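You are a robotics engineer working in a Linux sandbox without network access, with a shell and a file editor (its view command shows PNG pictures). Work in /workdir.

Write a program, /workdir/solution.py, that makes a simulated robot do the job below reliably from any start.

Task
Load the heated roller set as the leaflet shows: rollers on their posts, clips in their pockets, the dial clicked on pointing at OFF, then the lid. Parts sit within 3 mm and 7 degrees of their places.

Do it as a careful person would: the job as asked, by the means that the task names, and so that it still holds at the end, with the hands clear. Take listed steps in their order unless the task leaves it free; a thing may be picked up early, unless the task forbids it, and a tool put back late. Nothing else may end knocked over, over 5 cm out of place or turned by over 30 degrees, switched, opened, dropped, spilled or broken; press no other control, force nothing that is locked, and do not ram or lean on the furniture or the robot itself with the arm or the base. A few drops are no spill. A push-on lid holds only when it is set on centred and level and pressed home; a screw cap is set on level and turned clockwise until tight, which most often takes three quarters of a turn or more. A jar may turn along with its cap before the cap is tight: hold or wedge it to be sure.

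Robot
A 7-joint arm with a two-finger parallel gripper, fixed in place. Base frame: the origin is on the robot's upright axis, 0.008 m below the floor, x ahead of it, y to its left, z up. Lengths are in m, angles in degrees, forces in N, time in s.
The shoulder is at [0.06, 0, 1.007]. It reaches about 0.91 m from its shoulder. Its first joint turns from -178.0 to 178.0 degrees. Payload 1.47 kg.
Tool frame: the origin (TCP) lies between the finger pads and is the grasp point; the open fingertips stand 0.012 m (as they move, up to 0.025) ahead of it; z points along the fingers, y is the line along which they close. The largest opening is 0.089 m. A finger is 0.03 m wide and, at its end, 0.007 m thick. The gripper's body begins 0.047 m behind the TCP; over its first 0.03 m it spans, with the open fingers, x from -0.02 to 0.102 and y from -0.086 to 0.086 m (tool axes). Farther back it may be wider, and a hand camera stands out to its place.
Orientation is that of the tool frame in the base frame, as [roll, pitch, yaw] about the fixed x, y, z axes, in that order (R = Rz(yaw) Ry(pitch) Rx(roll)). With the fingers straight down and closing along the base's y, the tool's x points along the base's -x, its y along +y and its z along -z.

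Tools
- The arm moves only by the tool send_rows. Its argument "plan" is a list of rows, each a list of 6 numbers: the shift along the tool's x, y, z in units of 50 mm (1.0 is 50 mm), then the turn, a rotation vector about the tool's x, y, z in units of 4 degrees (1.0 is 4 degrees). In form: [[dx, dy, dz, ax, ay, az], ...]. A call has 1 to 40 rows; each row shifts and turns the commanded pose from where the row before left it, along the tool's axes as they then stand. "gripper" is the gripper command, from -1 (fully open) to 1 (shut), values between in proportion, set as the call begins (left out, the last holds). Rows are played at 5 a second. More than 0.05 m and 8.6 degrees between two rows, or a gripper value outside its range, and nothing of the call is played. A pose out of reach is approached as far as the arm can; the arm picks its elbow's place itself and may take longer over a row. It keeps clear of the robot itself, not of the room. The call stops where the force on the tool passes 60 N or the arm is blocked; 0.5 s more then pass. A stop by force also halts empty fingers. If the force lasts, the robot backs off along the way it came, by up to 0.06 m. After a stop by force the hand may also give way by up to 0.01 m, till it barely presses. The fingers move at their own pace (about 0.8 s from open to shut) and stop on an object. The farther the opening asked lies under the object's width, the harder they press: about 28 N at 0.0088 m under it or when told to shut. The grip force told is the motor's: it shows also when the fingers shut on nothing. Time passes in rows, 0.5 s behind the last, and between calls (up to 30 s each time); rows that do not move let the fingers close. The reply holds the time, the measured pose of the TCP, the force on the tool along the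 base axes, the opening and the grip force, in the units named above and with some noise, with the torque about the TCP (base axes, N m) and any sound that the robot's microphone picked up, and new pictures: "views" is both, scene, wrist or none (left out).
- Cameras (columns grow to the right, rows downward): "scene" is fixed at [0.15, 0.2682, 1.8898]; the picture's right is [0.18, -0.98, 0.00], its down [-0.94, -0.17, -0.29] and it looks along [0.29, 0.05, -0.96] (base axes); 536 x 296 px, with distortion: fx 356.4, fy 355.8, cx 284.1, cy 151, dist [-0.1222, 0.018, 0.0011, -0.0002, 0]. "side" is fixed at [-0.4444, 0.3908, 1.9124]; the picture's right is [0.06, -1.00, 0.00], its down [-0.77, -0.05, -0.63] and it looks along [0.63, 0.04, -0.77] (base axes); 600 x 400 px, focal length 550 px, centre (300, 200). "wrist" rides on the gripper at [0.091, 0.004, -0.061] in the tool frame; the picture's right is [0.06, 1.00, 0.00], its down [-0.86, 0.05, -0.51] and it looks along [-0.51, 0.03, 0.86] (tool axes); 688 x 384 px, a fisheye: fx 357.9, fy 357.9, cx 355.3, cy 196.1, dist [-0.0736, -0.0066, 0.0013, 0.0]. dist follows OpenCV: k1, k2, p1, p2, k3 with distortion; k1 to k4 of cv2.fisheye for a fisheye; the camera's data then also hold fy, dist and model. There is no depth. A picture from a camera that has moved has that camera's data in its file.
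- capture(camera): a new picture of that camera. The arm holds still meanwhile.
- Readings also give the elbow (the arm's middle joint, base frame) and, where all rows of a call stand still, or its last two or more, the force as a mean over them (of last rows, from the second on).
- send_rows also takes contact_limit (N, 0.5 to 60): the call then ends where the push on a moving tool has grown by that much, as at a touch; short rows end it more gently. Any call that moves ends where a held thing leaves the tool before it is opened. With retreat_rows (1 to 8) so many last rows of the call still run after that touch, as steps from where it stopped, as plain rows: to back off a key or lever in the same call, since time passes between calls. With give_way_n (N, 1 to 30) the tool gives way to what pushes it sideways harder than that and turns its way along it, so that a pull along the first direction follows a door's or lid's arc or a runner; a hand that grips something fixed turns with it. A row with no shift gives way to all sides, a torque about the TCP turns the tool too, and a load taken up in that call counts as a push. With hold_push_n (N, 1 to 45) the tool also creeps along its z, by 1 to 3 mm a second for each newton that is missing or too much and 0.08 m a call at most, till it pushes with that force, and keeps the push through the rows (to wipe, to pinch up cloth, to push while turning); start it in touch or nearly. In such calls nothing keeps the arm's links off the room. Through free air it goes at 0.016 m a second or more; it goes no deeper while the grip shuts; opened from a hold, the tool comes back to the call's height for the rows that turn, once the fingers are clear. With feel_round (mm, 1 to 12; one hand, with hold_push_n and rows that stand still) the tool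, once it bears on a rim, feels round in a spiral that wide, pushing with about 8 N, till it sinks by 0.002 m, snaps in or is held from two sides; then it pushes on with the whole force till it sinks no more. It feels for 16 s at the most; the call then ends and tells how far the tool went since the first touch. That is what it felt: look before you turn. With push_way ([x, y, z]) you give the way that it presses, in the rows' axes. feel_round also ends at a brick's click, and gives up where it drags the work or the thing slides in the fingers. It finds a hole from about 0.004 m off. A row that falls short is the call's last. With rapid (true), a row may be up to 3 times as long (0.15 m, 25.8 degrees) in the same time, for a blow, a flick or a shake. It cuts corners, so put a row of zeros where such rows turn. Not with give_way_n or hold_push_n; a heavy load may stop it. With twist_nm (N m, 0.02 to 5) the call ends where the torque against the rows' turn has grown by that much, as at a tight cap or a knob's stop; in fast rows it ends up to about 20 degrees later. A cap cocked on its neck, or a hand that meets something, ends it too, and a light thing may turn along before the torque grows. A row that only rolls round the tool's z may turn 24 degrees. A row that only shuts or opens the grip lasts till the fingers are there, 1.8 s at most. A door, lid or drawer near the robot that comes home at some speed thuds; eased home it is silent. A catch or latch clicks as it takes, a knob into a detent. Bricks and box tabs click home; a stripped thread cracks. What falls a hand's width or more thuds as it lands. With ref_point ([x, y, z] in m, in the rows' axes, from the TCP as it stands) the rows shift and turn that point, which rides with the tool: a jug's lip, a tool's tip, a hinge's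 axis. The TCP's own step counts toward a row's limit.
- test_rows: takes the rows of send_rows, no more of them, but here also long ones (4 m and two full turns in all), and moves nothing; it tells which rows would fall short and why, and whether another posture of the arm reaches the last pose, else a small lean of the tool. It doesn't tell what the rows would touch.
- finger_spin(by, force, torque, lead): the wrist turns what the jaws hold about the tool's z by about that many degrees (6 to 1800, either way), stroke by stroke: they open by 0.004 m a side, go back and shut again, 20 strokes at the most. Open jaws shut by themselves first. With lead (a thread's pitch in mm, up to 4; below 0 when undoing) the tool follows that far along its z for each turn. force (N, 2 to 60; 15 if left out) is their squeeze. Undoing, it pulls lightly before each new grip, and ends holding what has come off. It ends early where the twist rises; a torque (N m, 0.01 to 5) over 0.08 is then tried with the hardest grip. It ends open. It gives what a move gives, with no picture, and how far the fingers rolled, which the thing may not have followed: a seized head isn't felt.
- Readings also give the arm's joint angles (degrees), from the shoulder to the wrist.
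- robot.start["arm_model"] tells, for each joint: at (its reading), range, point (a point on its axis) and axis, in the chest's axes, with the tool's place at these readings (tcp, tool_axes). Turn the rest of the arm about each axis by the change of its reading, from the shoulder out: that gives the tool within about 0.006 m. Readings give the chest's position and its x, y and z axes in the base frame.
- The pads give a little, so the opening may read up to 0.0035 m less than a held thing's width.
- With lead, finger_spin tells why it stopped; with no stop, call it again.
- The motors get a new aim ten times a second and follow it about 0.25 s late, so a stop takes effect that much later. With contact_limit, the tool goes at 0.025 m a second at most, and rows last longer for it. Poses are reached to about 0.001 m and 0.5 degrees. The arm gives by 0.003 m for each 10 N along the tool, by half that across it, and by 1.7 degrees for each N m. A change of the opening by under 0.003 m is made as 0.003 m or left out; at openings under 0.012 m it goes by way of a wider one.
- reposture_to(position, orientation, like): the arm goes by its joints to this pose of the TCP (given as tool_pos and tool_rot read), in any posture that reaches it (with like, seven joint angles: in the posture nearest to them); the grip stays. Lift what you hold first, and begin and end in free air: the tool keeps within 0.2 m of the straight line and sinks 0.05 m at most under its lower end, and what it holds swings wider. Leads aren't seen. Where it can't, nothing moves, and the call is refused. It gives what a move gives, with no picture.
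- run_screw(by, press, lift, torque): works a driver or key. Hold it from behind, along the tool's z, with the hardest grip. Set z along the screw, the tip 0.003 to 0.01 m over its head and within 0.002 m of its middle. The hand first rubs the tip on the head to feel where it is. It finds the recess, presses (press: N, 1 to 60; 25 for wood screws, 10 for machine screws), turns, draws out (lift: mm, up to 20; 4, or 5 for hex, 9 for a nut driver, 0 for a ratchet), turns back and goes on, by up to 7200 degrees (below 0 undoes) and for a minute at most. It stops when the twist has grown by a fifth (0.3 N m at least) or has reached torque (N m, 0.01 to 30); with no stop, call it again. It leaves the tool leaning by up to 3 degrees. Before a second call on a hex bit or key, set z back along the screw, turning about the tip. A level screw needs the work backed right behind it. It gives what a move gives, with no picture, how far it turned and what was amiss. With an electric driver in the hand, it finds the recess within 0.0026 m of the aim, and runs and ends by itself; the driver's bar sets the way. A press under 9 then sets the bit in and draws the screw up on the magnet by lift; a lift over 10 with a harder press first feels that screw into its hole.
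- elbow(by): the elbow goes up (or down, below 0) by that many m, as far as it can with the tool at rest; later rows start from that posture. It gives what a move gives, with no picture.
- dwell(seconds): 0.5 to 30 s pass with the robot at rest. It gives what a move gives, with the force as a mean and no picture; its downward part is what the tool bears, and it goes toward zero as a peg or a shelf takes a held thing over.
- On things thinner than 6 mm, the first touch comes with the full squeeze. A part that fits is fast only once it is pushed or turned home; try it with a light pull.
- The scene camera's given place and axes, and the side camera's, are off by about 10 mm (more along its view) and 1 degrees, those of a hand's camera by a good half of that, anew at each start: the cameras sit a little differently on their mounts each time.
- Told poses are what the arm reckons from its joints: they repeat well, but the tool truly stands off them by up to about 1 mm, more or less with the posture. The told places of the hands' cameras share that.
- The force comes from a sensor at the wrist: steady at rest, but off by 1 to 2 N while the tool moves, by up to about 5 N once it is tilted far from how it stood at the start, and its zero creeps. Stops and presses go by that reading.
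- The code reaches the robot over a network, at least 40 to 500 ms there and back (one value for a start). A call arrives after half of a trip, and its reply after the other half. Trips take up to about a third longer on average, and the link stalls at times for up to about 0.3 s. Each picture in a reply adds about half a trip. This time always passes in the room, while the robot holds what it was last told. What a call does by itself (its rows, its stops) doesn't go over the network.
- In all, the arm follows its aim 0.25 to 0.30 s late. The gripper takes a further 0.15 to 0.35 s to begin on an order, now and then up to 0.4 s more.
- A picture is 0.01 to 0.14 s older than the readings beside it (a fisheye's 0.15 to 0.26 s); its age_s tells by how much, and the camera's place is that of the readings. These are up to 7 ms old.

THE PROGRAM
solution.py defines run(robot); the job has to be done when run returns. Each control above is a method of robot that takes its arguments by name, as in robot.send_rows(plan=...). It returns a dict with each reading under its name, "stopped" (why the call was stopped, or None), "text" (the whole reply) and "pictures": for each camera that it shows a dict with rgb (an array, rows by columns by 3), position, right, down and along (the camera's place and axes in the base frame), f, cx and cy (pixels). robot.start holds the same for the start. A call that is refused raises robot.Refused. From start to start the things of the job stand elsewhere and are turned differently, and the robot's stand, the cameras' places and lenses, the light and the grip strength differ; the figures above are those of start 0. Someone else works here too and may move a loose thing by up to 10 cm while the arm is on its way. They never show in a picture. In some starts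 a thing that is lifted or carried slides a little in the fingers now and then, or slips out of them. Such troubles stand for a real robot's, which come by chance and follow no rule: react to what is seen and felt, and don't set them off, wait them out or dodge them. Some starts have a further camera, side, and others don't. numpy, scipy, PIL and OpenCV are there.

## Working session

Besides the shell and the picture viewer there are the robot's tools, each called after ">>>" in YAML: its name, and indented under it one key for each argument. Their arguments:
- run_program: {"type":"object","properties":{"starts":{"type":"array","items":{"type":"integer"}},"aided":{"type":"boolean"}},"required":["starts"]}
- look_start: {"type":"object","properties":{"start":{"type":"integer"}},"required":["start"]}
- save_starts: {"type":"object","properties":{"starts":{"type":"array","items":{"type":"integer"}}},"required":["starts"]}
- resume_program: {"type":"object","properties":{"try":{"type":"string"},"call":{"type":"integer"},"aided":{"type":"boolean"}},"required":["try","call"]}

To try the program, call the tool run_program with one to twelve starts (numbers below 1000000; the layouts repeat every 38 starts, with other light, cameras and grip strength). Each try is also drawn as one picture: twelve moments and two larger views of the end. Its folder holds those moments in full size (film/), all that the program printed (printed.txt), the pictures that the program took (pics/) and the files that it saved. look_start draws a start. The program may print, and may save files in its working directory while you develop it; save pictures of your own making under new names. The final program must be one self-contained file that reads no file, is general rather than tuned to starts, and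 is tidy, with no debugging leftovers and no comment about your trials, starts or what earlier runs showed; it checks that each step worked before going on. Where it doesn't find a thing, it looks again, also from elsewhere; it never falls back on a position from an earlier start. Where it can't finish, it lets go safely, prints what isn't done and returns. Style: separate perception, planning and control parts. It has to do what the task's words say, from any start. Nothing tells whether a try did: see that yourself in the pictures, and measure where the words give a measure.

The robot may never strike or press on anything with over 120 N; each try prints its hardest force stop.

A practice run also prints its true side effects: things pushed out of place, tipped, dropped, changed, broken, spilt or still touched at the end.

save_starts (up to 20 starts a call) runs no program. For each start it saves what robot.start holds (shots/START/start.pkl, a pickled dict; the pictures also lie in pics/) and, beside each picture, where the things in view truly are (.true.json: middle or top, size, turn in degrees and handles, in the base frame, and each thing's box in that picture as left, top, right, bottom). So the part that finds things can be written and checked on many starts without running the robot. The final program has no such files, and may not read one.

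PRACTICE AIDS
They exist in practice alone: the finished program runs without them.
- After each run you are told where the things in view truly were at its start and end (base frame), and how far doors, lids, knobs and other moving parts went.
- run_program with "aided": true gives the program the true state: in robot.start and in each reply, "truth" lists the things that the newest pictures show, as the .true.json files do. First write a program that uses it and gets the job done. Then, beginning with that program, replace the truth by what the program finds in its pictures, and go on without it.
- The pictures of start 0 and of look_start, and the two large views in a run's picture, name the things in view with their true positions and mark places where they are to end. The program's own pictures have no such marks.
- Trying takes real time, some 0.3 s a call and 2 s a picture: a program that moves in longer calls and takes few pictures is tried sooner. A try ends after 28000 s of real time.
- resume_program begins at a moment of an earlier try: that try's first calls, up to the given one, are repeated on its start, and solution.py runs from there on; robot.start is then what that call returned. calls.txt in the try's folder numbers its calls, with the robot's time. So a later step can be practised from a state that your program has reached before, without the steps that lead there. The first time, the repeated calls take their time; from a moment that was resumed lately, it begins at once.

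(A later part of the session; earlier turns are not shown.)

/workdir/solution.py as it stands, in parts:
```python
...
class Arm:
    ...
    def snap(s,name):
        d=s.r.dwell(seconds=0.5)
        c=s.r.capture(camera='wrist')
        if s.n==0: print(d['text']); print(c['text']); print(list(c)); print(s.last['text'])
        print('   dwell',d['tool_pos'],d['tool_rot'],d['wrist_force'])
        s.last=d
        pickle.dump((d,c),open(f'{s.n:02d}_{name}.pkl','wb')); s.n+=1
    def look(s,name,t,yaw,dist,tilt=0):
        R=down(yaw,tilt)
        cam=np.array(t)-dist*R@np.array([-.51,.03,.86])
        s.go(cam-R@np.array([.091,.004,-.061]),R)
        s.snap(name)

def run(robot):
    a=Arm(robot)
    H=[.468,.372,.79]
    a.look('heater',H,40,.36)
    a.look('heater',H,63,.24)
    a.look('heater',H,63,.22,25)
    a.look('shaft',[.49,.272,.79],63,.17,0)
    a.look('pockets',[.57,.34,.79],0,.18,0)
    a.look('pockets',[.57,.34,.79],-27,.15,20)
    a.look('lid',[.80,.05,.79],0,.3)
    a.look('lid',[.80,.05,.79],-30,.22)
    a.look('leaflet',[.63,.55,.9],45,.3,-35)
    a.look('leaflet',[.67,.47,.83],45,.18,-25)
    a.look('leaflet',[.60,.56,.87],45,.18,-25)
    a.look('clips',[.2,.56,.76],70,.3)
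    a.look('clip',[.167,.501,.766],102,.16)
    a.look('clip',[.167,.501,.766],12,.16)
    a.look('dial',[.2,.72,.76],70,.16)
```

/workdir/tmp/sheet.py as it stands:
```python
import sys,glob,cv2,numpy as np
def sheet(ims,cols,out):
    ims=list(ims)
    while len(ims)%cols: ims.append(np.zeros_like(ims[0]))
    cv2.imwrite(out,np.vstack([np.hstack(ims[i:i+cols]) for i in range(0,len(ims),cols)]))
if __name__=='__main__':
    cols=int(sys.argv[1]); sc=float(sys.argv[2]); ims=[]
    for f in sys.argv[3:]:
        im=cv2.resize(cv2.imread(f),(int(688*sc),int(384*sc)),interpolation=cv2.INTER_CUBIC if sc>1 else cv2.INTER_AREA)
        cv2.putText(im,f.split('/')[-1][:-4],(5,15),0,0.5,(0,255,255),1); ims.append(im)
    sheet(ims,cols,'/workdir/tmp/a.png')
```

View /workdir/tmp/a.png

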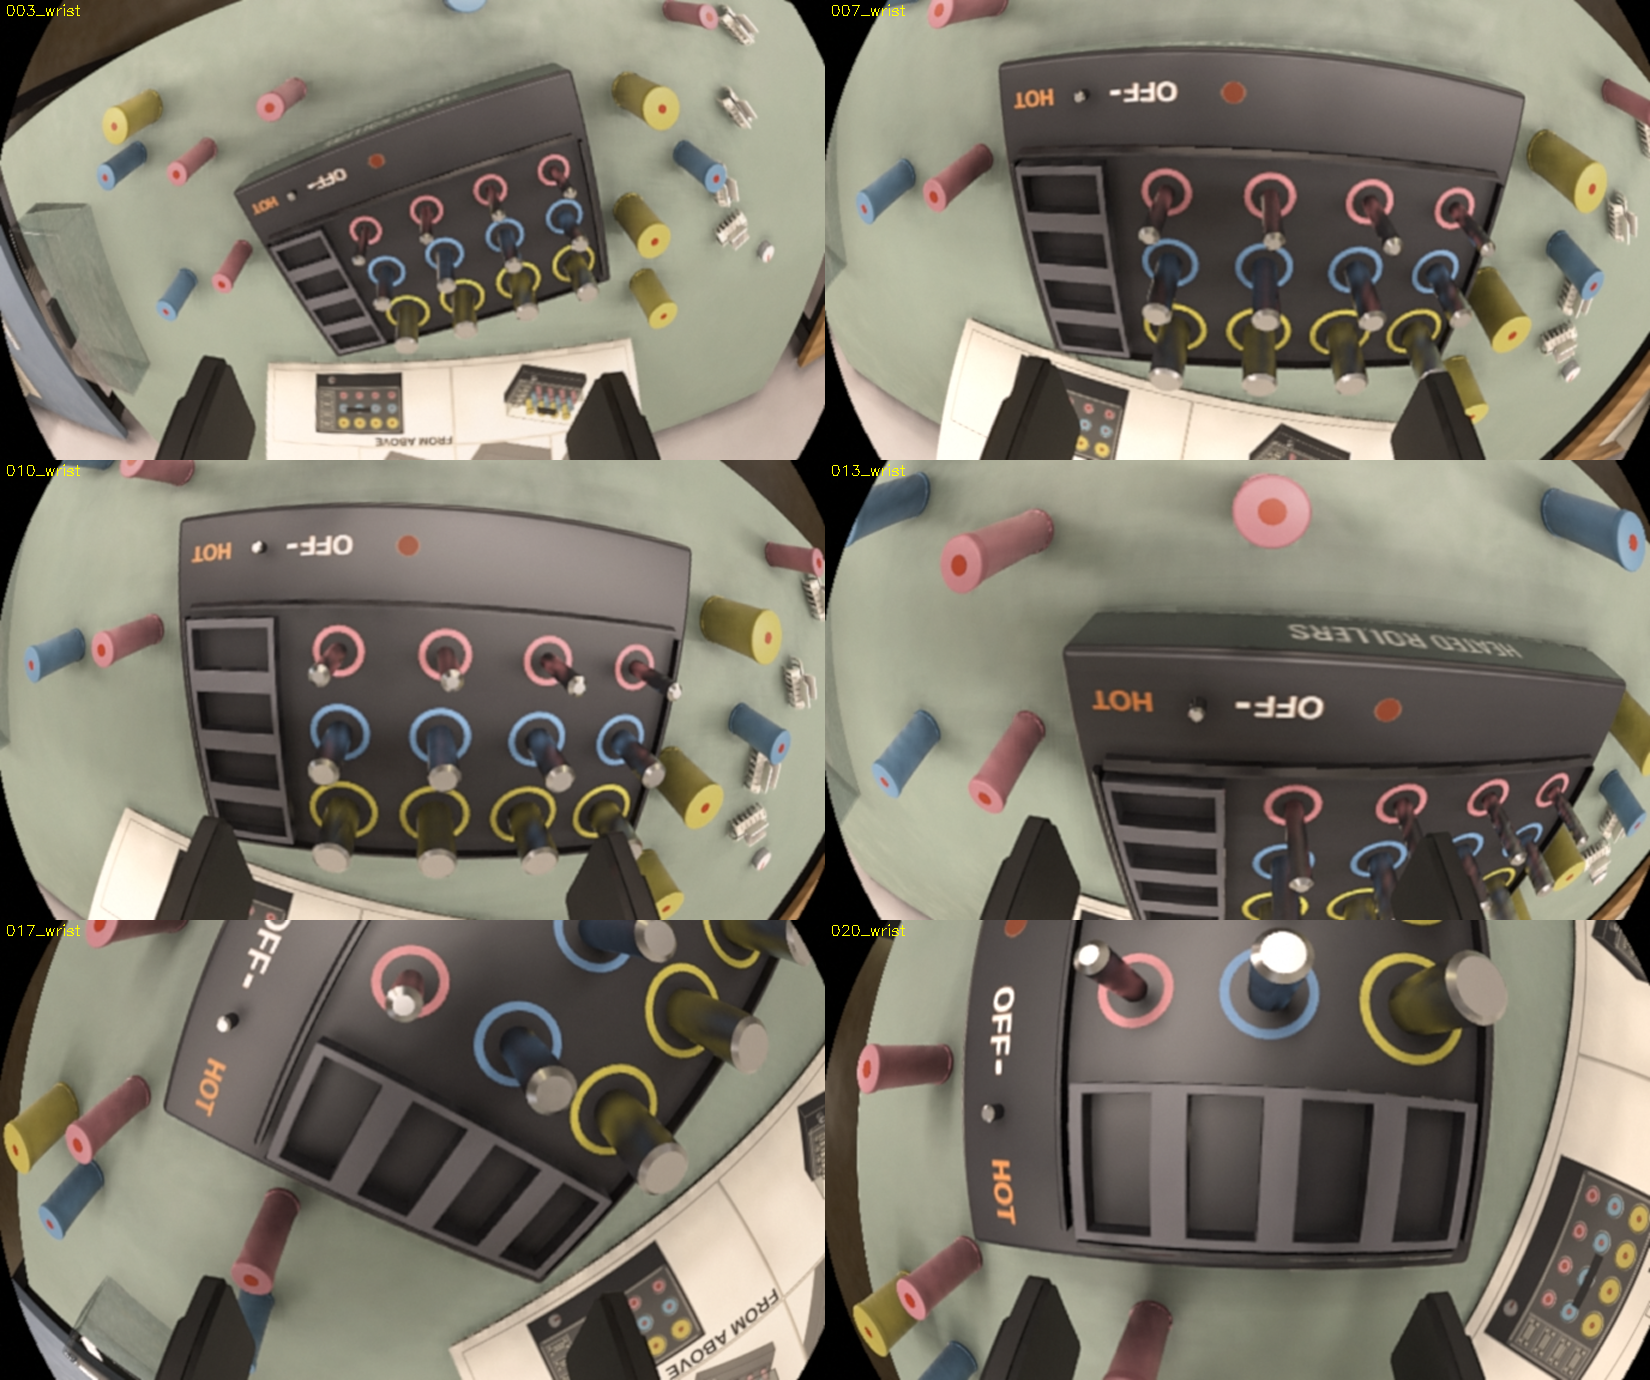

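```bash
cd /workdir; python3 tmp/sheet.py 2 1.2 $(ls runs/004_start0/pics/*wrist.png | sed -n 8,13p); python3 -c "
import cv2
a=cv2.imread('tmp/a.png'); cv2.imwrite('tmp/a.png',a[::-1,::-1])
import pickle
for n in ['06_lid','07_lid','11_clips','08_leaflet']:
  d,c=pickle.load(open(f'runs/004_start0/{n}.pkl','rb'))
  t=c['truth']; 
  print(type(t))
  for x in t:
    if 'heated roller' not in x['name']: print(x)
"
```

```text
<class 'list'>
{'name': 'roller heater', 'centre': [0.468, 0.372, 0.793], 'size': [0.286, 0.203, 0.09], 'yaw': -27.0, 'tilt': 0, 'foot_top_z': [0.748, 0.838]}
{'name': 'white roller clip', 'centre': [0.111, 0.434, 0.766], 'size': [0.043, 0.021, 0.036], 'yaw': -72.0, 'tilt': 0, 'foot_top_z': [0.748, 0.784]}
{'name': 'white roller clip', 'centre': [0.167, 0.501, 0.766], 'size': [0.043, 0.021, 0.036], 'yaw': -78.0, 'tilt': 0, 'foot_top_z': [0.748, 0.784]}
{'name': 'white roller clip', 'centre': [0.241, 0.624, 0.766], 'size': [0.043, 0.021, 0.036], 'yaw': 176.0, 'tilt': 0, 'foot_top_z': [0.748, 0.784]}
<class 'list'>
{'name': 'roller heater', 'centre': [0.468, 0.372, 0.793], 'size': [0.286, 0.203, 0.09], 'yaw': -27.0, 'tilt': 0, 'foot_top_z': [0.748, 0.838]}
{'name': 'white roller clip', 'centre': [0.111, 0.434, 0.766], 'size': [0.043, 0.021, 0.036], 'yaw': -72.0, 'tilt': 0, 'foot_top_z': [0.748, 0.784]}
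{'name': 'white roller clip', 'centre': [0.167, 0.501, 0.766], 'size': [0.043, 0.021, 0.036], 'yaw': -78.0, 'tilt': 0, 'foot_top_z': [0.748, 0.784]}
{'name': 'white roller clip', 'centre': [0.241, 0.624, 0.766], 'size': [0.043, 0.021, 0.036], 'yaw': 176.0, 'tilt': 0, 'foot_top_z': [0.748, 0.784]}
<class 'list'>
{'name': 'roller heater', 'centre': [0.468, 0.372, 0.793], 'size': [0.286, 0.203, 0.09], 'yaw': -27.0, 'tilt': 0, 'foot_top_z': [0.748, 0.838]}
{'name': 'white roller clip', 'centre': [0.111, 0.434, 0.766], 'size': [0.043, 0.021, 0.036], 'yaw': -72.0, 'tilt': 0, 'foot_top_z': [0.748, 0.784]}
{'name': 'white roller clip', 'centre': [0.167, 0.501, 0.766], 'size': [0.043, 0.021, 0.036], 'yaw': -78.0, 'tilt': 0, 'foot_top_z': [0.748, 0.784]}
{'name': 'white roller clip', 'centre': [0.241, 0.624, 0.766], 'size': [0.043, 0.021, 0.036], 'yaw': 176.0, 'tilt': 0, 'foot_top_z': [0.748, 0.784]}
<class 'list'>
{'name': 'roller heater', 'centre': [0.468, 0.372, 0.793], 'size': [0.286, 0.203, 0.09], 'yaw': -27.0, 'tilt': 0, 'foot_top_z': [0.748, 0.838]}
{'name': 'white roller clip', 'centre': [0.111, 0.434, 0.766], 'size': [0.043, 0.021, 0.036], 'yaw': -72.0, 'tilt': 0, 'foot_top_z': [0.748, 0.784]}
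{'name': 'white roller clip', 'centre': [0.167, 0.501, 0.766], 'size': [0.043, 0.021, 0.036], 'yaw': -78.0, 'tilt': 0, 'foot_top_z': [0.748, 0.784]}
{'name': 'white roller clip', 'centre': [0.241, 0.624, 0.766], 'size': [0.043, 0.021, 0.036], 'yaw': 176.0, 'tilt': 0, 'foot_top_z': [0.748, 0.784]}
```

View /workdir/tmp/a.png

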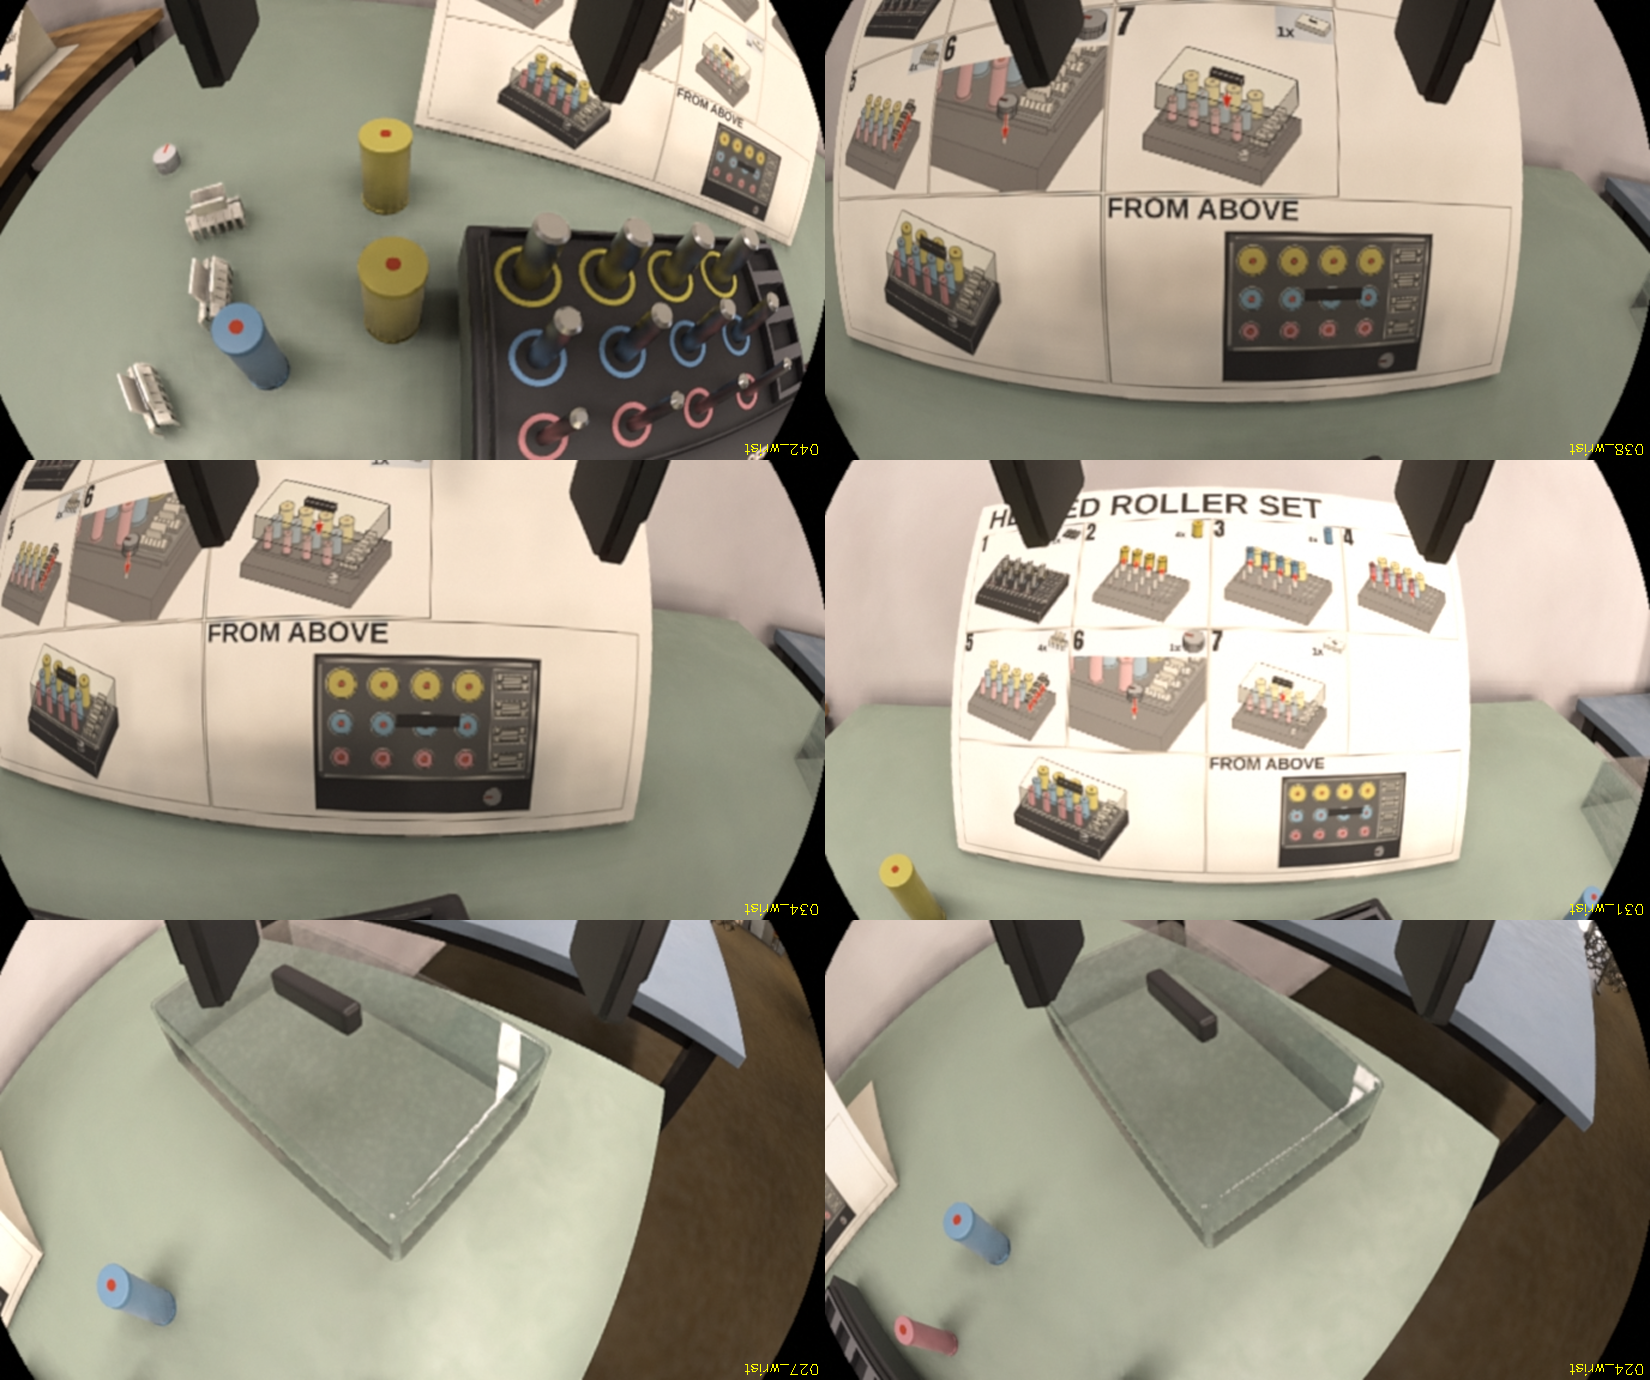

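```bash
cd /workdir; cat > tmp/t.py <<'E'
import json,glob,numpy as np,pickle
from scipy.spatial.transform import Rotation as Rot
np.set_printoptions(precision=3,suppress=True,linewidth=200)
for s in range(0,38,2):
    th=json.load(open(f'shots/{s}/pics/000_scene.true.json'))['things']
    d=pickle.load(open(f'shots/{s}/start.pkl','rb'))
    R=Rot.from_euler('xyz',d['tool_rot'],degrees=True).as_matrix(); w=d['pictures']['wrist']
    sz={t['name'][:5]:[int(x*1000) for x in t['size']] for t in th}
    print(s,list(sz.values()),th[0]['foot_top_z'][0],R.T@(w['position']-d['tool_pos']),R.T@w['along'],w['cx'],w['cy'])
print([ (s,t['name'],t['tilt']) for s in range(38) for f in glob.glob(f'shots/{s}/pics/*.true.json') for t in json.load(open(f))['things'] if t['tilt']])
print(np.array([pickle.load(open(f'shots/{s}/start.pkl','rb'))['joint angles'] for s in range(0,38,3)]))
E
python3 tmp/t.py
python3 - <<'E'
s=open('/workdir/solution.py').read()
s=s[:s.index('def run(robot)')]+'''def run(robot):
    a=Arm(robot)
    a.n=1
    a.last=robot.reposture_to(position=[.42,.1,1.12],orientation=[180,0,-170],like=[15,0,0,100,0,90,0])
    print(a.last['text'])
    print(robot.test_rows(plan=[[0,0,0,0,0,45]]))
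    print(robot.test_rows(plan=[[-12,0,0,0,0,0]]))
    a.look('clips',[.2,.56,.76],70,.3)
    a.look('clip',[.167,.501,.766],102,.18)
    a.look('clip',[.111,.434,.766],108,.125)
    a.look('clip',[.111,.434,.766],153,.125)
    a.look('clip',[.111,.434,.766],198,.125)
    a.look('clip',[.111,.434,.766],198,.16,30)
    a.look('clip',[.111,.434,.766],198,.16,-30)
    a.look('clip',[.111,.434,.766],108,.18,0)
    a.look('clip',[.111,.434,.766],108,.17,-35)
    a.look('dial',[.2,.72,.76],70,.2)
    a.look('dial',[.2,.74,.755],70,.125)
    a.look('dial',[.2,.74,.755],-20,.125)
    a.look('dial',[.2,.72,.76],20,.3)
    a.look('shaft',[.49,.272,.79],63,.27,0)
    a.look('shaft',[.51,.262,.80],-27,.15,0)
    a.look('shaft',[.51,.262,.80],-117,.15,0)
    a.look('shaft',[.51,.262,.80],-117,.14,25)
    a.look('shaft',[.51,.262,.80],-27,.25,0)
    a.look('lid',[.80,.05,.79],0,.3)
    a.look('lid',[.80,.05,.79],90,.27)
    a.look('lid',[.78,.05,.79],170,.27)
    a.look('near',[.25,.2,.79],40,.27)
'''
s=s.replace("        print('   dwell',d['tool_pos'],d['tool_rot'],d['wrist_force'])\n","")
open('/workdir/solution.py','w').write(s)
E
```

```text
0 [[286, 203, 90], [36, 36, 62], [28, 28, 62], [22, 22, 62], [43, 21, 36]] 0.748 [ 0.093  0.004 -0.061] [-0.509  0.029  0.86 ] 355.3 196.1
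2 [[295, 210, 93], [37, 37, 64], [28, 28, 64], [22, 22, 64], [45, 21, 37]] 0.737 [ 0.09   0.004 -0.062] [-0.581 -0.049  0.812] 350.9 197.4
4 [[282, 200, 88], [35, 35, 61], [27, 27, 61], [21, 21, 61], [43, 20, 35]] 0.742 [ 0.085  0.007 -0.056] [-0.529  0.017  0.849] 348.3 187.3
6 [[270, 192, 85], [34, 34, 59], [26, 26, 59], [20, 20, 59], [41, 20, 34]] 0.74 [ 0.09  -0.001 -0.062] [-0.5    0.064  0.863] 339.6 197.2
8 [[270, 192, 85], [34, 34, 59], [26, 26, 59], [20, 20, 59], [41, 20, 34]] 0.744 [ 0.091 -0.002 -0.06 ] [-0.555 -0.021  0.831] 323.4 189.0
10 [[293, 208, 92], [36, 36, 64], [28, 28, 64], [22, 22, 64], [44, 21, 37]] 0.732 [ 0.088 -0.003 -0.057] [-0.536 -0.032  0.843] 343.6 194.6
12 [[274, 195, 86], [34, 34, 60], [26, 26, 60], [21, 21, 60], [42, 20, 34]] 0.73 [ 0.091 -0.004 -0.059] [-0.486 -0.055  0.872] 342.1 193.3
14 [[276, 196, 87], [34, 34, 60], [27, 27, 60], [21, 21, 60], [42, 20, 35]] 0.737 [ 0.088 -0.005 -0.06 ] [-0.451 -0.063  0.89 ] 323.4 189.5
16 [[290, 206, 91], [36, 36, 63], [28, 28, 63], [22, 22, 63], [44, 21, 36]] 0.748 [ 0.093  0.003 -0.059] [-0.504 -0.007  0.864] 336.7 197.7
18 [[296, 210, 93], [37, 37, 64], [29, 29, 64], [22, 22, 64], [45, 21, 37]] 0.745 [ 0.085 -0.005 -0.059] [-0.566  0.067  0.821] 349.2 188.6
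20 [[290, 206, 91], [36, 36, 63], [28, 28, 63], [22, 22, 63], [44, 21, 37]] 0.741 [ 0.094  0.005 -0.06 ] [-0.576  0.057  0.816] 326.1 198.1
22 [[275, 195, 86], [34, 34, 60], [27, 27, 60], [21, 21, 60], [42, 20, 35]] 0.743 [ 0.089 -0.    -0.06 ] [-0.486  0.047  0.873] 361.6 192.8
24 [[271, 192, 85], [34, 34, 59], [26, 26, 59], [21, 21, 59], [41, 20, 34]] 0.748 [ 0.095  0.001 -0.06 ] [-0.492  0.058  0.869] 332.2 185.8
26 [[278, 197, 87], [34, 34, 60], [27, 27, 60], [21, 21, 60], [42, 20, 35]] 0.742 [ 0.092 -0.004 -0.062] [-0.478  0.051  0.877] 344.7 198.2
28 [[277, 197, 87], [34, 34, 60], [27, 27, 60], [21, 21, 60], [42, 20, 35]] 0.742 [ 0.092  0.005 -0.055] [-0.496 -0.041  0.867] 347.8 187.2
30 [[279, 198, 87], [35, 35, 61], [27, 27, 61], [21, 21, 61], [42, 20, 35]] 0.741 [ 0.091 -0.006 -0.061] [-0.448 -0.022  0.894] 348.7 195.8
32 [[296, 210, 93], [37, 37, 64], [29, 29, 64], [22, 22, 64], [45, 21, 37]] 0.748 [ 0.094 -0.003 -0.059] [-0.58  -0.029  0.814] 357.8 199.3
34 [[270, 192, 85], [34, 34, 59], [26, 26, 59], [20, 20, 59], [41, 20, 34]] 0.74 [ 0.089  0.003 -0.058] [-0.492  0.015  0.87 ] 337.6 201.0
36 [[290, 206, 91], [36, 36, 63], [28, 28, 63], [22, 22, 63], [44, 21, 37]] 0.736 [ 0.093 -0.005 -0.058] [-0.46   0.062  0.886] 359.4 185.3
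[]
[[  83.8  -40.1  -60.8  114.5  -34.3   88.2 -148.8]
 [ -35.   -15.7   13.2  118.3    3.6   77.   156.9]
 [  61.1  -29.2    0.   123.     0.    86.2 -118.8]
 [  46.8  -21.5    0.4  128.3    0.1   73.2 -133. ]
 [  22.4    1.3    8.8  110.5   -0.3   68.2 -148.7]
 [  89.3  -33.9  -59.5  111.9  -28.8   87.3 -143.9]
 [  82.8  -16.     0.1  123.7    0.    72.4  -97.1]
 [  89.2  -37.6  -54.1  117.7  -29.7   87.  -136.7]
 [ -45.4  -15.5   21.8  117.7    5.8   76.9  154.1]
 [ -95.1  -44.2   59.7  114.    37.    91.7  136.9]
 [  85.5  -44.   -51.   122.3  -32.6   89.  -135.5]
 [ -21.2    0.4   -2.9  111.4    0.    68.2  155.9]
 [  73.3  -28.6  -37.9  124.3  -17.4   79.4 -137.7]]
```

>>> run_program:
  starts: [0]

```text
start 0: the program ran to its end; ended at 76 s after 69 calls; force stops 0; side effects: none; picture: runs/005_start0/film.png
truly, at the start (base frame, m): roller heater middle [0.468, 0.372, 0.793], turned -27.0 degrees; large heated roller middle [0.259, 0.411, 0.779], turned -37.0 degrees; large heated roller middle [0.331, 0.506, 0.779], turned 177.0 degrees; large heated roller middle [0.564, 0.085, 0.779], turned 116.0 degrees; large heated roller middle [0.367, 0.6, 0.779], turned -159.0 degrees; medium heated roller middle [0.619, 0.096, 0.779], turned -65.0 degrees; medium heated roller middle [0.313, 0.253, 0.779], turned -37.0 degrees; medium heated roller middle [0.247, 0.503, 0.779], turned -171.0 degrees; medium heated roller middle [0.717, 0.219, 0.779], turned -96.0 degrees; small heated roller middle [0.558, 0.168, 0.779], turned -78.0 degrees; small heated roller middle [0.169, 0.383, 0.779], turned -33.0 degrees; small heated roller middle [0.46, 0.205, 0.779], turned -42.0 degrees; small heated roller middle [0.627, 0.255,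 0.779], turned 61.0 degrees; white roller clip middle [0.111, 0.434, 0.766], turned -72.0 degrees; white roller clip middle [0.167, 0.501, 0.766], turned -78.0 degrees; white roller clip middle [0.241, 0.624, 0.766], turned 176.0 degrees
truly, at the end (base frame, m): roller heater middle [0.468, 0.372, 0.793], turned -27.0 degrees; large heated roller middle [0.259, 0.411, 0.779], turned -37.0 degrees; large heated roller middle [0.331, 0.506, 0.779], turned 177.0 degrees; large heated roller middle [0.564, 0.085, 0.779], turned 116.0 degrees; large heated roller middle [0.367, 0.6, 0.779], turned -159.0 degrees; medium heated roller middle [0.619, 0.096, 0.779], turned -65.0 degrees; medium heated roller middle [0.313, 0.253, 0.779], turned -37.0 degrees; medium heated roller middle [0.247, 0.503, 0.779], turned -171.0 degrees; medium heated roller middle [0.717, 0.219, 0.779], turned -96.0 degrees; small heated roller middle [0.558, 0.168, 0.779], turned -78.0 degrees; small heated roller middle [0.169, 0.383, 0.779], turned -33.0 degrees; small heated roller middle [0.46, 0.205, 0.779], turned -42.0 degrees; small heated roller middle [0.627, 0.255, 0.779], turned 61.0 degrees; white roller clip middle [0.111, 0.434, 0.766], turned -72.0 degrees; white roller clip middle [0.167, 0.501, 0.766], turned -78.0 degrees; white roller clip middle [0.241, 0.624, 0.766], turned 176.0 degrees
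 is stretched; short by 0.359 m and 0.0 degrees; no clear posture reaches the last pose from here)', 'would fall short': 'row 1 (row 1: the arm is stretched; short by 0.359 m and 0.0 degrees; no clear posture reaches the last pose from here)', 'pictures': {}}
13 err [-1.6  0.3  0.2] [-0.2 -0.3  0.2] None 7.8 [9.3, 61.8, 99.4, 102.5, -60.4, 92.5, -135.5]
4 err [ 0.8  0.5 -0.1] [ 0.1  0.1 -0.1] None 11.1 [10.5, 71.1, 92.7, 109.5, -71.2, 86.0, -162.1]
3 err [-0.8 -0.4  0.2] [ 0.1  0.  -0.2] None 14.2 [9.5, 73.5, 90.5, 122.7, -75.7, 81.5, -156.6]
6 err [10.5  5.2  0.4] [ -0.04   0.2  -22.8 ] None 16.8 [11.4, 92.3, 99.0, 123.1, -87.0, 98.6, -175.6]
9 err [18.2 25.5  0.2] [-6.00e-02  9.00e-02 -6.79e+01] None 18.7 [11.5, 92.2, 98.9, 123.1, -87.0, 98.6, -175.4]
10 err [ 35.8  29.9 -14.6] [ 17.7   26.46 -66.29] None 20.6 [12.0, 95.0, 100.2, 123.2, -88.6, 101.2, -175.3]
10 err [-36.9   6.2 -24.1] [-17.81 -26.29 -66.25] None 22.5 [12.0, 95.0, 100.2, 123.2, -88.6, 101.2, -175.2]
3 err [-0.6  0.1 -0. ] [-0.4 -0.3 -0.1] None 24.8 [8.1, 91.8, 106.2, 125.0, -82.3, 104.7, -154.1]
5 err [-0.2  0.   0.7] [0.06 0.   0.08] None 27.5 [-35.0, 101.2, 88.5, 156.8, -104.1, 65.7, -165.6]
9 err [-1.4 -5.  -0.2] [0.2 0.5 0.6] None 32.2 [66.2, 79.7, 88.0, 23.7, -83.9, 98.1, -160.4]
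3 err [-12.5 -61.   66.9] [0.3 0.6 0.5] None 34.3 [67.0, 79.9, 87.7, 22.3, -84.0, 97.8, -161.0]
12 err [-13.  -18.   47.8] [ 0.86  0.58 63.9 ] None 37.1 [67.3, 81.7, 87.6, 21.6, -85.0, 96.0, -134.9]
4 err [1.6 0.2 0.2] [ 0.  -0.   0.1] None 40.5 [70.4, 71.0, 84.3, 23.3, -77.0, 105.2, -105.6]
15 err [-2.6 -0.3 -0.4] [ 0.  -0.2  0. ] None 46.2 [-35.5, 86.4, 117.5, 109.5, -76.4, 114.5, -165.1]
12 err [ 0.1 -1.2  0.4] [-0.2 -0.1  0. ] None 51.1 [-34.4, 87.2, 103.7, 106.8, -83.1, 102.4, -79.5]
12 err [-0.1  0.5  0.7] [ 0.2 -0.2 -0.1] None 55.2 [-36.0, 84.5, 102.4, 111.2, -80.5, 99.4, 13.6]
4 err [-0.5  0.4 -0.5] [-0.17 -0.   -0.27] None 57.8 [-61.3, 99.3, 97.9, 135.1, -95.2, 77.4, 10.3]
12 err [ 0.3 -0.  -0. ] [ 0.1 -0.1 -0. ] None 61.9 [-32.1, 79.0, 111.1, 106.9, -72.6, 106.3, -73.6]
9 err [-0.2  0.3  1.3] [-0.  -0.1  0.1] None 65.5 [-13.4, 71.2, 100.0, 29.9, -88.8, 111.3, -161.8]
12 err [-70.1  31.1  25.3] [ 1.00e-02  1.50e-01 -8.26e+01] None 67.6 [-8.0, 70.7, 98.4, 20.7, -90.6, 110.9, -173.4]
21 err [-85.1 -18.6  24. ] [-5.500e-01  1.000e-01 -1.587e+02] None 69.6 [-10.7, 71.2, 99.3, 25.3, -90.1, 110.5, -175.3]
14 err [ 0.8 -1.7 -0.5] [ 0.1 -0.1  0.2] None 75.3 [-66.5, 81.4, 136.4, 153.4, -43.8, 100.8, -124.9]
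```

```bash
cd /workdir; head -c 1500 runs/005_start0/printed.txt; python3 tmp/sheet.py 3 .85 $(ls runs/005_start0/pics/*wrist.png | sed -n '3,5p;7,8p;10,12p;16,18p;20p')
```

```text
time: 4.6
tool_pos: [0.4198, 0.0999, 1.1208]
tool_rot: [-179.9, 0.1, -170.2]
wrist_force: [0.2, 0.1, -0.2]
torque: [0.0, 0.03, 0.0]
finger_gap: 0.0888
grasp_force: 0.1
joint angles: [-57.6, 67.6, 133.1, 105.3, -51.8, 120.6, -122.4]
elbow: [0.2301, -0.197, 1.152]
chest position: [0.0, 0.0, 1.007]
chest axes: [[1.0, -0.0001, 0.0], [0.0001, 1.0, 0.0], [0.0, 0.0, 1.0]]
{'stopped': None, 'text': 'every row is in reach', 'every row is in reach': '', 'pictures': {}}
{'stopped': None, 'text': 'would fall short: row 1 (row 1: the arm is stretched; short by 0.359 m and 0.0 degrees; no clear posture reaches the last pose from here)', 'would fall short': 'row 1 (row 1: the arm is stretched; short by 0.359 m and 0.0 degrees; no clear posture reaches the last pose from here)', 'pictures': {}}
13 err [-1.6  0.3  0.2] [-0.2 -0.3  0.2] None 7.8 [9.3, 61.8, 99.4, 102.5, -60.4, 92.5, -135.5]
4 err [ 0.8  0.5 -0.1] [ 0.1  0.1 -0.1] None 11.1 [10.5, 71.1, 92.7, 109.5, -71.2, 86.0, -162.1]
3 err [-0.8 -0.4  0.2] [ 0.1  0.  -0.2] None 14.2 [9.5, 73.5, 90.5, 122.7, -75.7, 81.5, -156.6]
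6 err [10.5  5.2  0.4] [ -0.04   0.2  -22.8 ] None 16.8 [11.4, 92.3, 99.0, 123.1, -87.0, 98.6, -175.6]
9 err [18.2 25.5  0.2] [-6.00e-02  9.00e-02 -6.79e+01] None 18.7 [11.5, 92.2, 98.9, 123.1, -87.0, 98.6, -175.4]
10 err [ 35.8  29.9 -14.6] [ 17.7   26.46 -66.29] None 20.6 [12.0, 95.0, 100.2, 123.2, -88.6, 101.2, -175.3]
10 err [-36.9   6.2 -24.1] [-17.81 -26.29 -66.25] None 22.5 [12.0, 95.0, 100.2, 123.2, -88.6, 101
```

View /workdir/tmp/a.png

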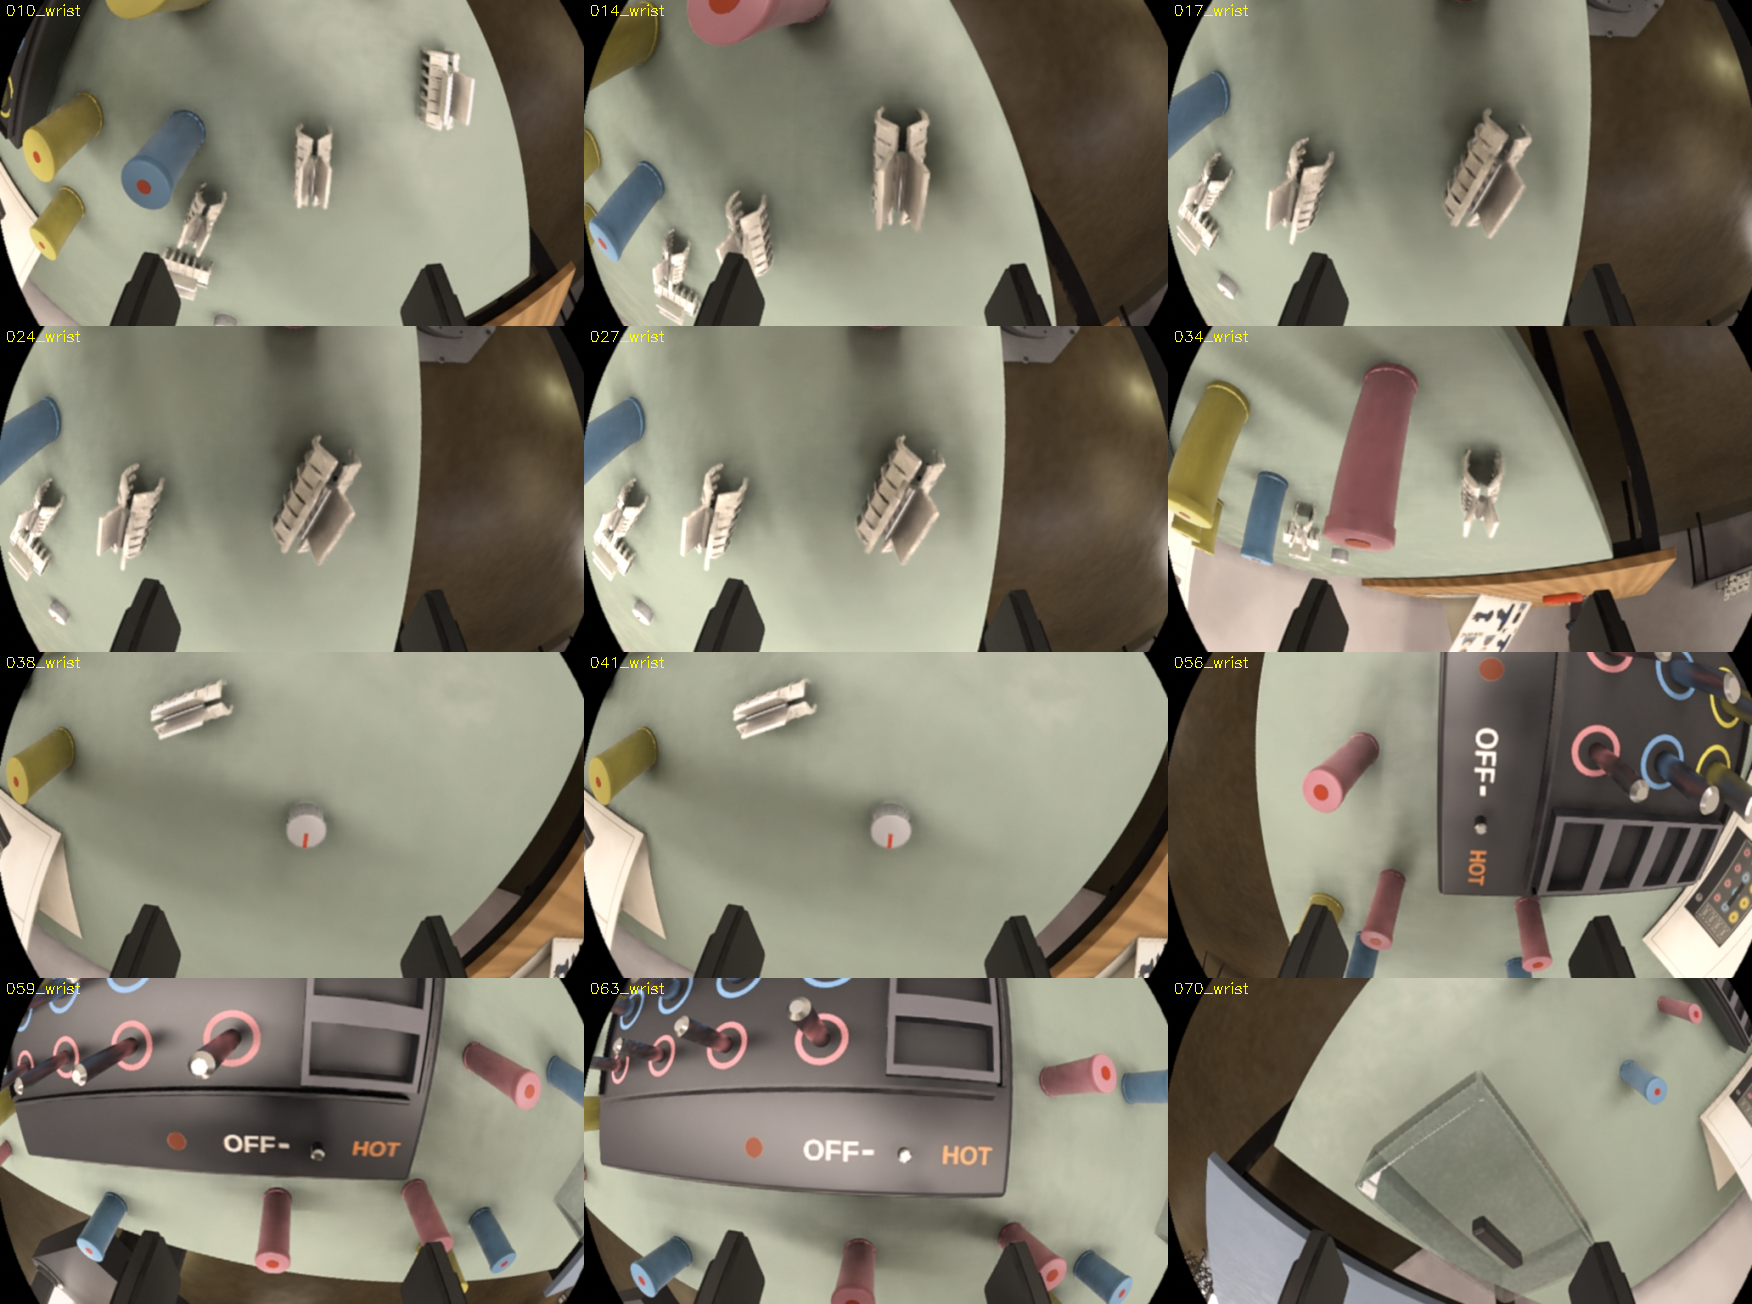

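View /workdir/runs/005_start0/film.png

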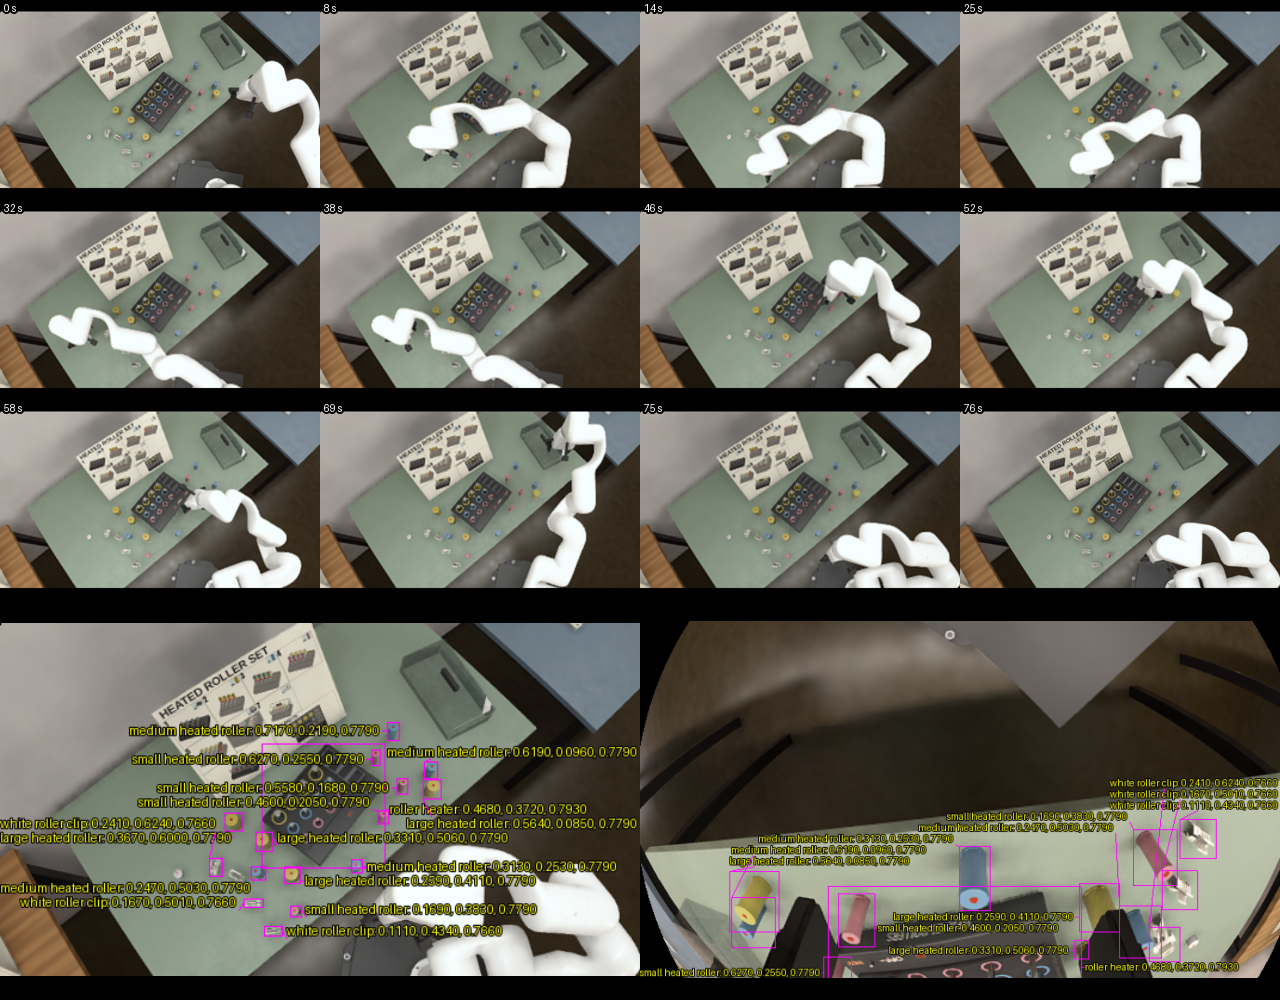

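```bash
mkdir -p /workdir/dev; cd /workdir; cat > dev/base.py <<'E'
import numpy as np, pickle, time, cv2
from scipy.spatial.transform import Rotation as Rot
from scipy.optimize import least_squares
def rot(ax,a): return Rot.from_euler(ax,a,degrees=True).as_matrix()
def down(yaw, tilt=0):
    "tool x (camera side) points along yaw; tilt swings fingers toward the camera side"
    return rot('z',yaw)@rot('x',180)@rot('y',tilt)
class Kin:
    def __init__(s,start):
        m=start['arm_model']; s.at=np.array(m['at']); s.c=np.array(start['chest position'])
        s.pt=np.array(m['point']); s.ax=np.array(m['axis']); s.tcp=np.array(m['tcp']); s.R=np.array(m['tool_axes']).T
    def fk(s,q):
        p,R=s.tcp,s.R
        for i in range(6,-1,-1):
            r=Rot.from_rotvec(s.ax[i]*np.radians(q[i]-s.at[i])).as_matrix()
            p=s.pt[i]+r@(p-s.pt[i]); R=r@R
        return p+s.c,R
    def ik(s,p,R):
        az=np.degrees(np.arctan2(p[1],p[0]-.06)); yaw=np.degrees(np.arctan2(R[1,0],R[0,0]))
        q0=np.array([az,20,100,0,70,(az-yaw+180)%360-180])
        def f(x):
            a,b=s.fk(np.insert(x,2,0)); return np.r_[(a-p)*5,Rot.from_matrix(b.T@R).as_rotvec()]
        r=least_squares(f,q0); return np.insert(r.x,2,0),r.cost
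class Arm:
    def __init__(s, robot):
        s.r=robot; s.last=robot.start; s.n=0; s.k=Kin(robot.start)
    @property
    def p(s): return np.array(s.last['tool_pos'])
    @property
    def R(s): return Rot.from_euler('xyz', s.last['tool_rot'], degrees=True).as_matrix()
    def repost(s,p,R):
        q,c=s.k.ik(np.array(p),R)
        s.last=s.r.reposture_to(position=[float(x) for x in p],orientation=Rot.from_matrix(R).as_euler('xyz',degrees=True).tolist(),like=q.tolist())
        print('repost',q.round(),s.last['joint angles'],s.last['time'])
    def go(s,p,R,still=3,step=.04,**kw):
        p=np.array(p); p0,R0=s.p,s.R
        rv=Rot.from_matrix(R0.T@R).as_rotvec()
        n=int(max(1,np.ceil(np.linalg.norm(p-p0)/step),np.ceil(np.degrees(np.linalg.norm(rv))/8)))
        rows=[]
        for i in range(n):
            Ri=R0@Rot.from_rotvec(rv*i/n).as_matrix()
            rows.append([*(Ri.T@(p-p0)/n/.05),*(np.degrees(rv)/n/4)])
        rows+=[[0]*6]*still
        s.last=s.r.send_rows(plan=[[float(x) for x in r] for r in rows],**kw)
        print(n,'err',np.round((s.p-p)*1000,1),np.round(np.degrees(Rot.from_matrix(s.R.T@R).as_rotvec()),1),s.last['stopped'],s.last['time'],s.last['joint angles'],s.last['wrist_force'],s.last['finger_gap'])
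    def snap(s,name):
        c=s.r.capture(camera='wrist')
        pickle.dump((s.last,c),open(f'{s.n:02d}_{name}.pkl','wb')); s.n+=1
    def look(s,name,t,yaw,dist,tilt=0):
        R=down(yaw,tilt)
        cam=np.array(t)-dist*R@np.array([-.51,0,.86])
        s.go(cam-R@np.array([.091,0,-.061]),R)
        s.snap(name)
def polar(az,r,z): return np.array([.06+r*np.cos(np.radians(az)),r*np.sin(np.radians(az)),z])
def azim(p): return np.degrees(np.arctan2(p[1],p[0]-.06))
E
cat dev/base.py - > solution.py <<'E'
def run(robot):
    a=Arm(robot)
    H=np.array(robot.start['truth'][0]['centre']); az=azim(H); r=np.hypot(H[0]-.06,H[1])
    a.go([*a.p[:2],1.12],a.R)
    a.repost(polar(az,.38,1.12),down(az,15))
    rr=min(r+.05,.6)
    a.look('survey',polar(az,r,.74),az,.45,20)
    a.look('survey',polar(az+38,rr+.03,.74),az+38,.40,30)
    a.look('survey',polar(az-38,rr+.03,.74),az-38,.40,30)
    a.look('heater',H,az-100,.27,10)
    a.look('heater',H,az-10,.26,40)
    a.look('heater',H,az+80,.27,10)
    a.look('heater',H,az+150,.25,10)
    for i in range(3): a.go(a.p,a.R,still=1); print(a.p,a.last['tool_rot'])
    for i in range(3): a.go(a.p+[.0005,0,0],a.R,still=1); print(a.p,a.last['tool_rot'])
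E
```

```text
(no output)
```

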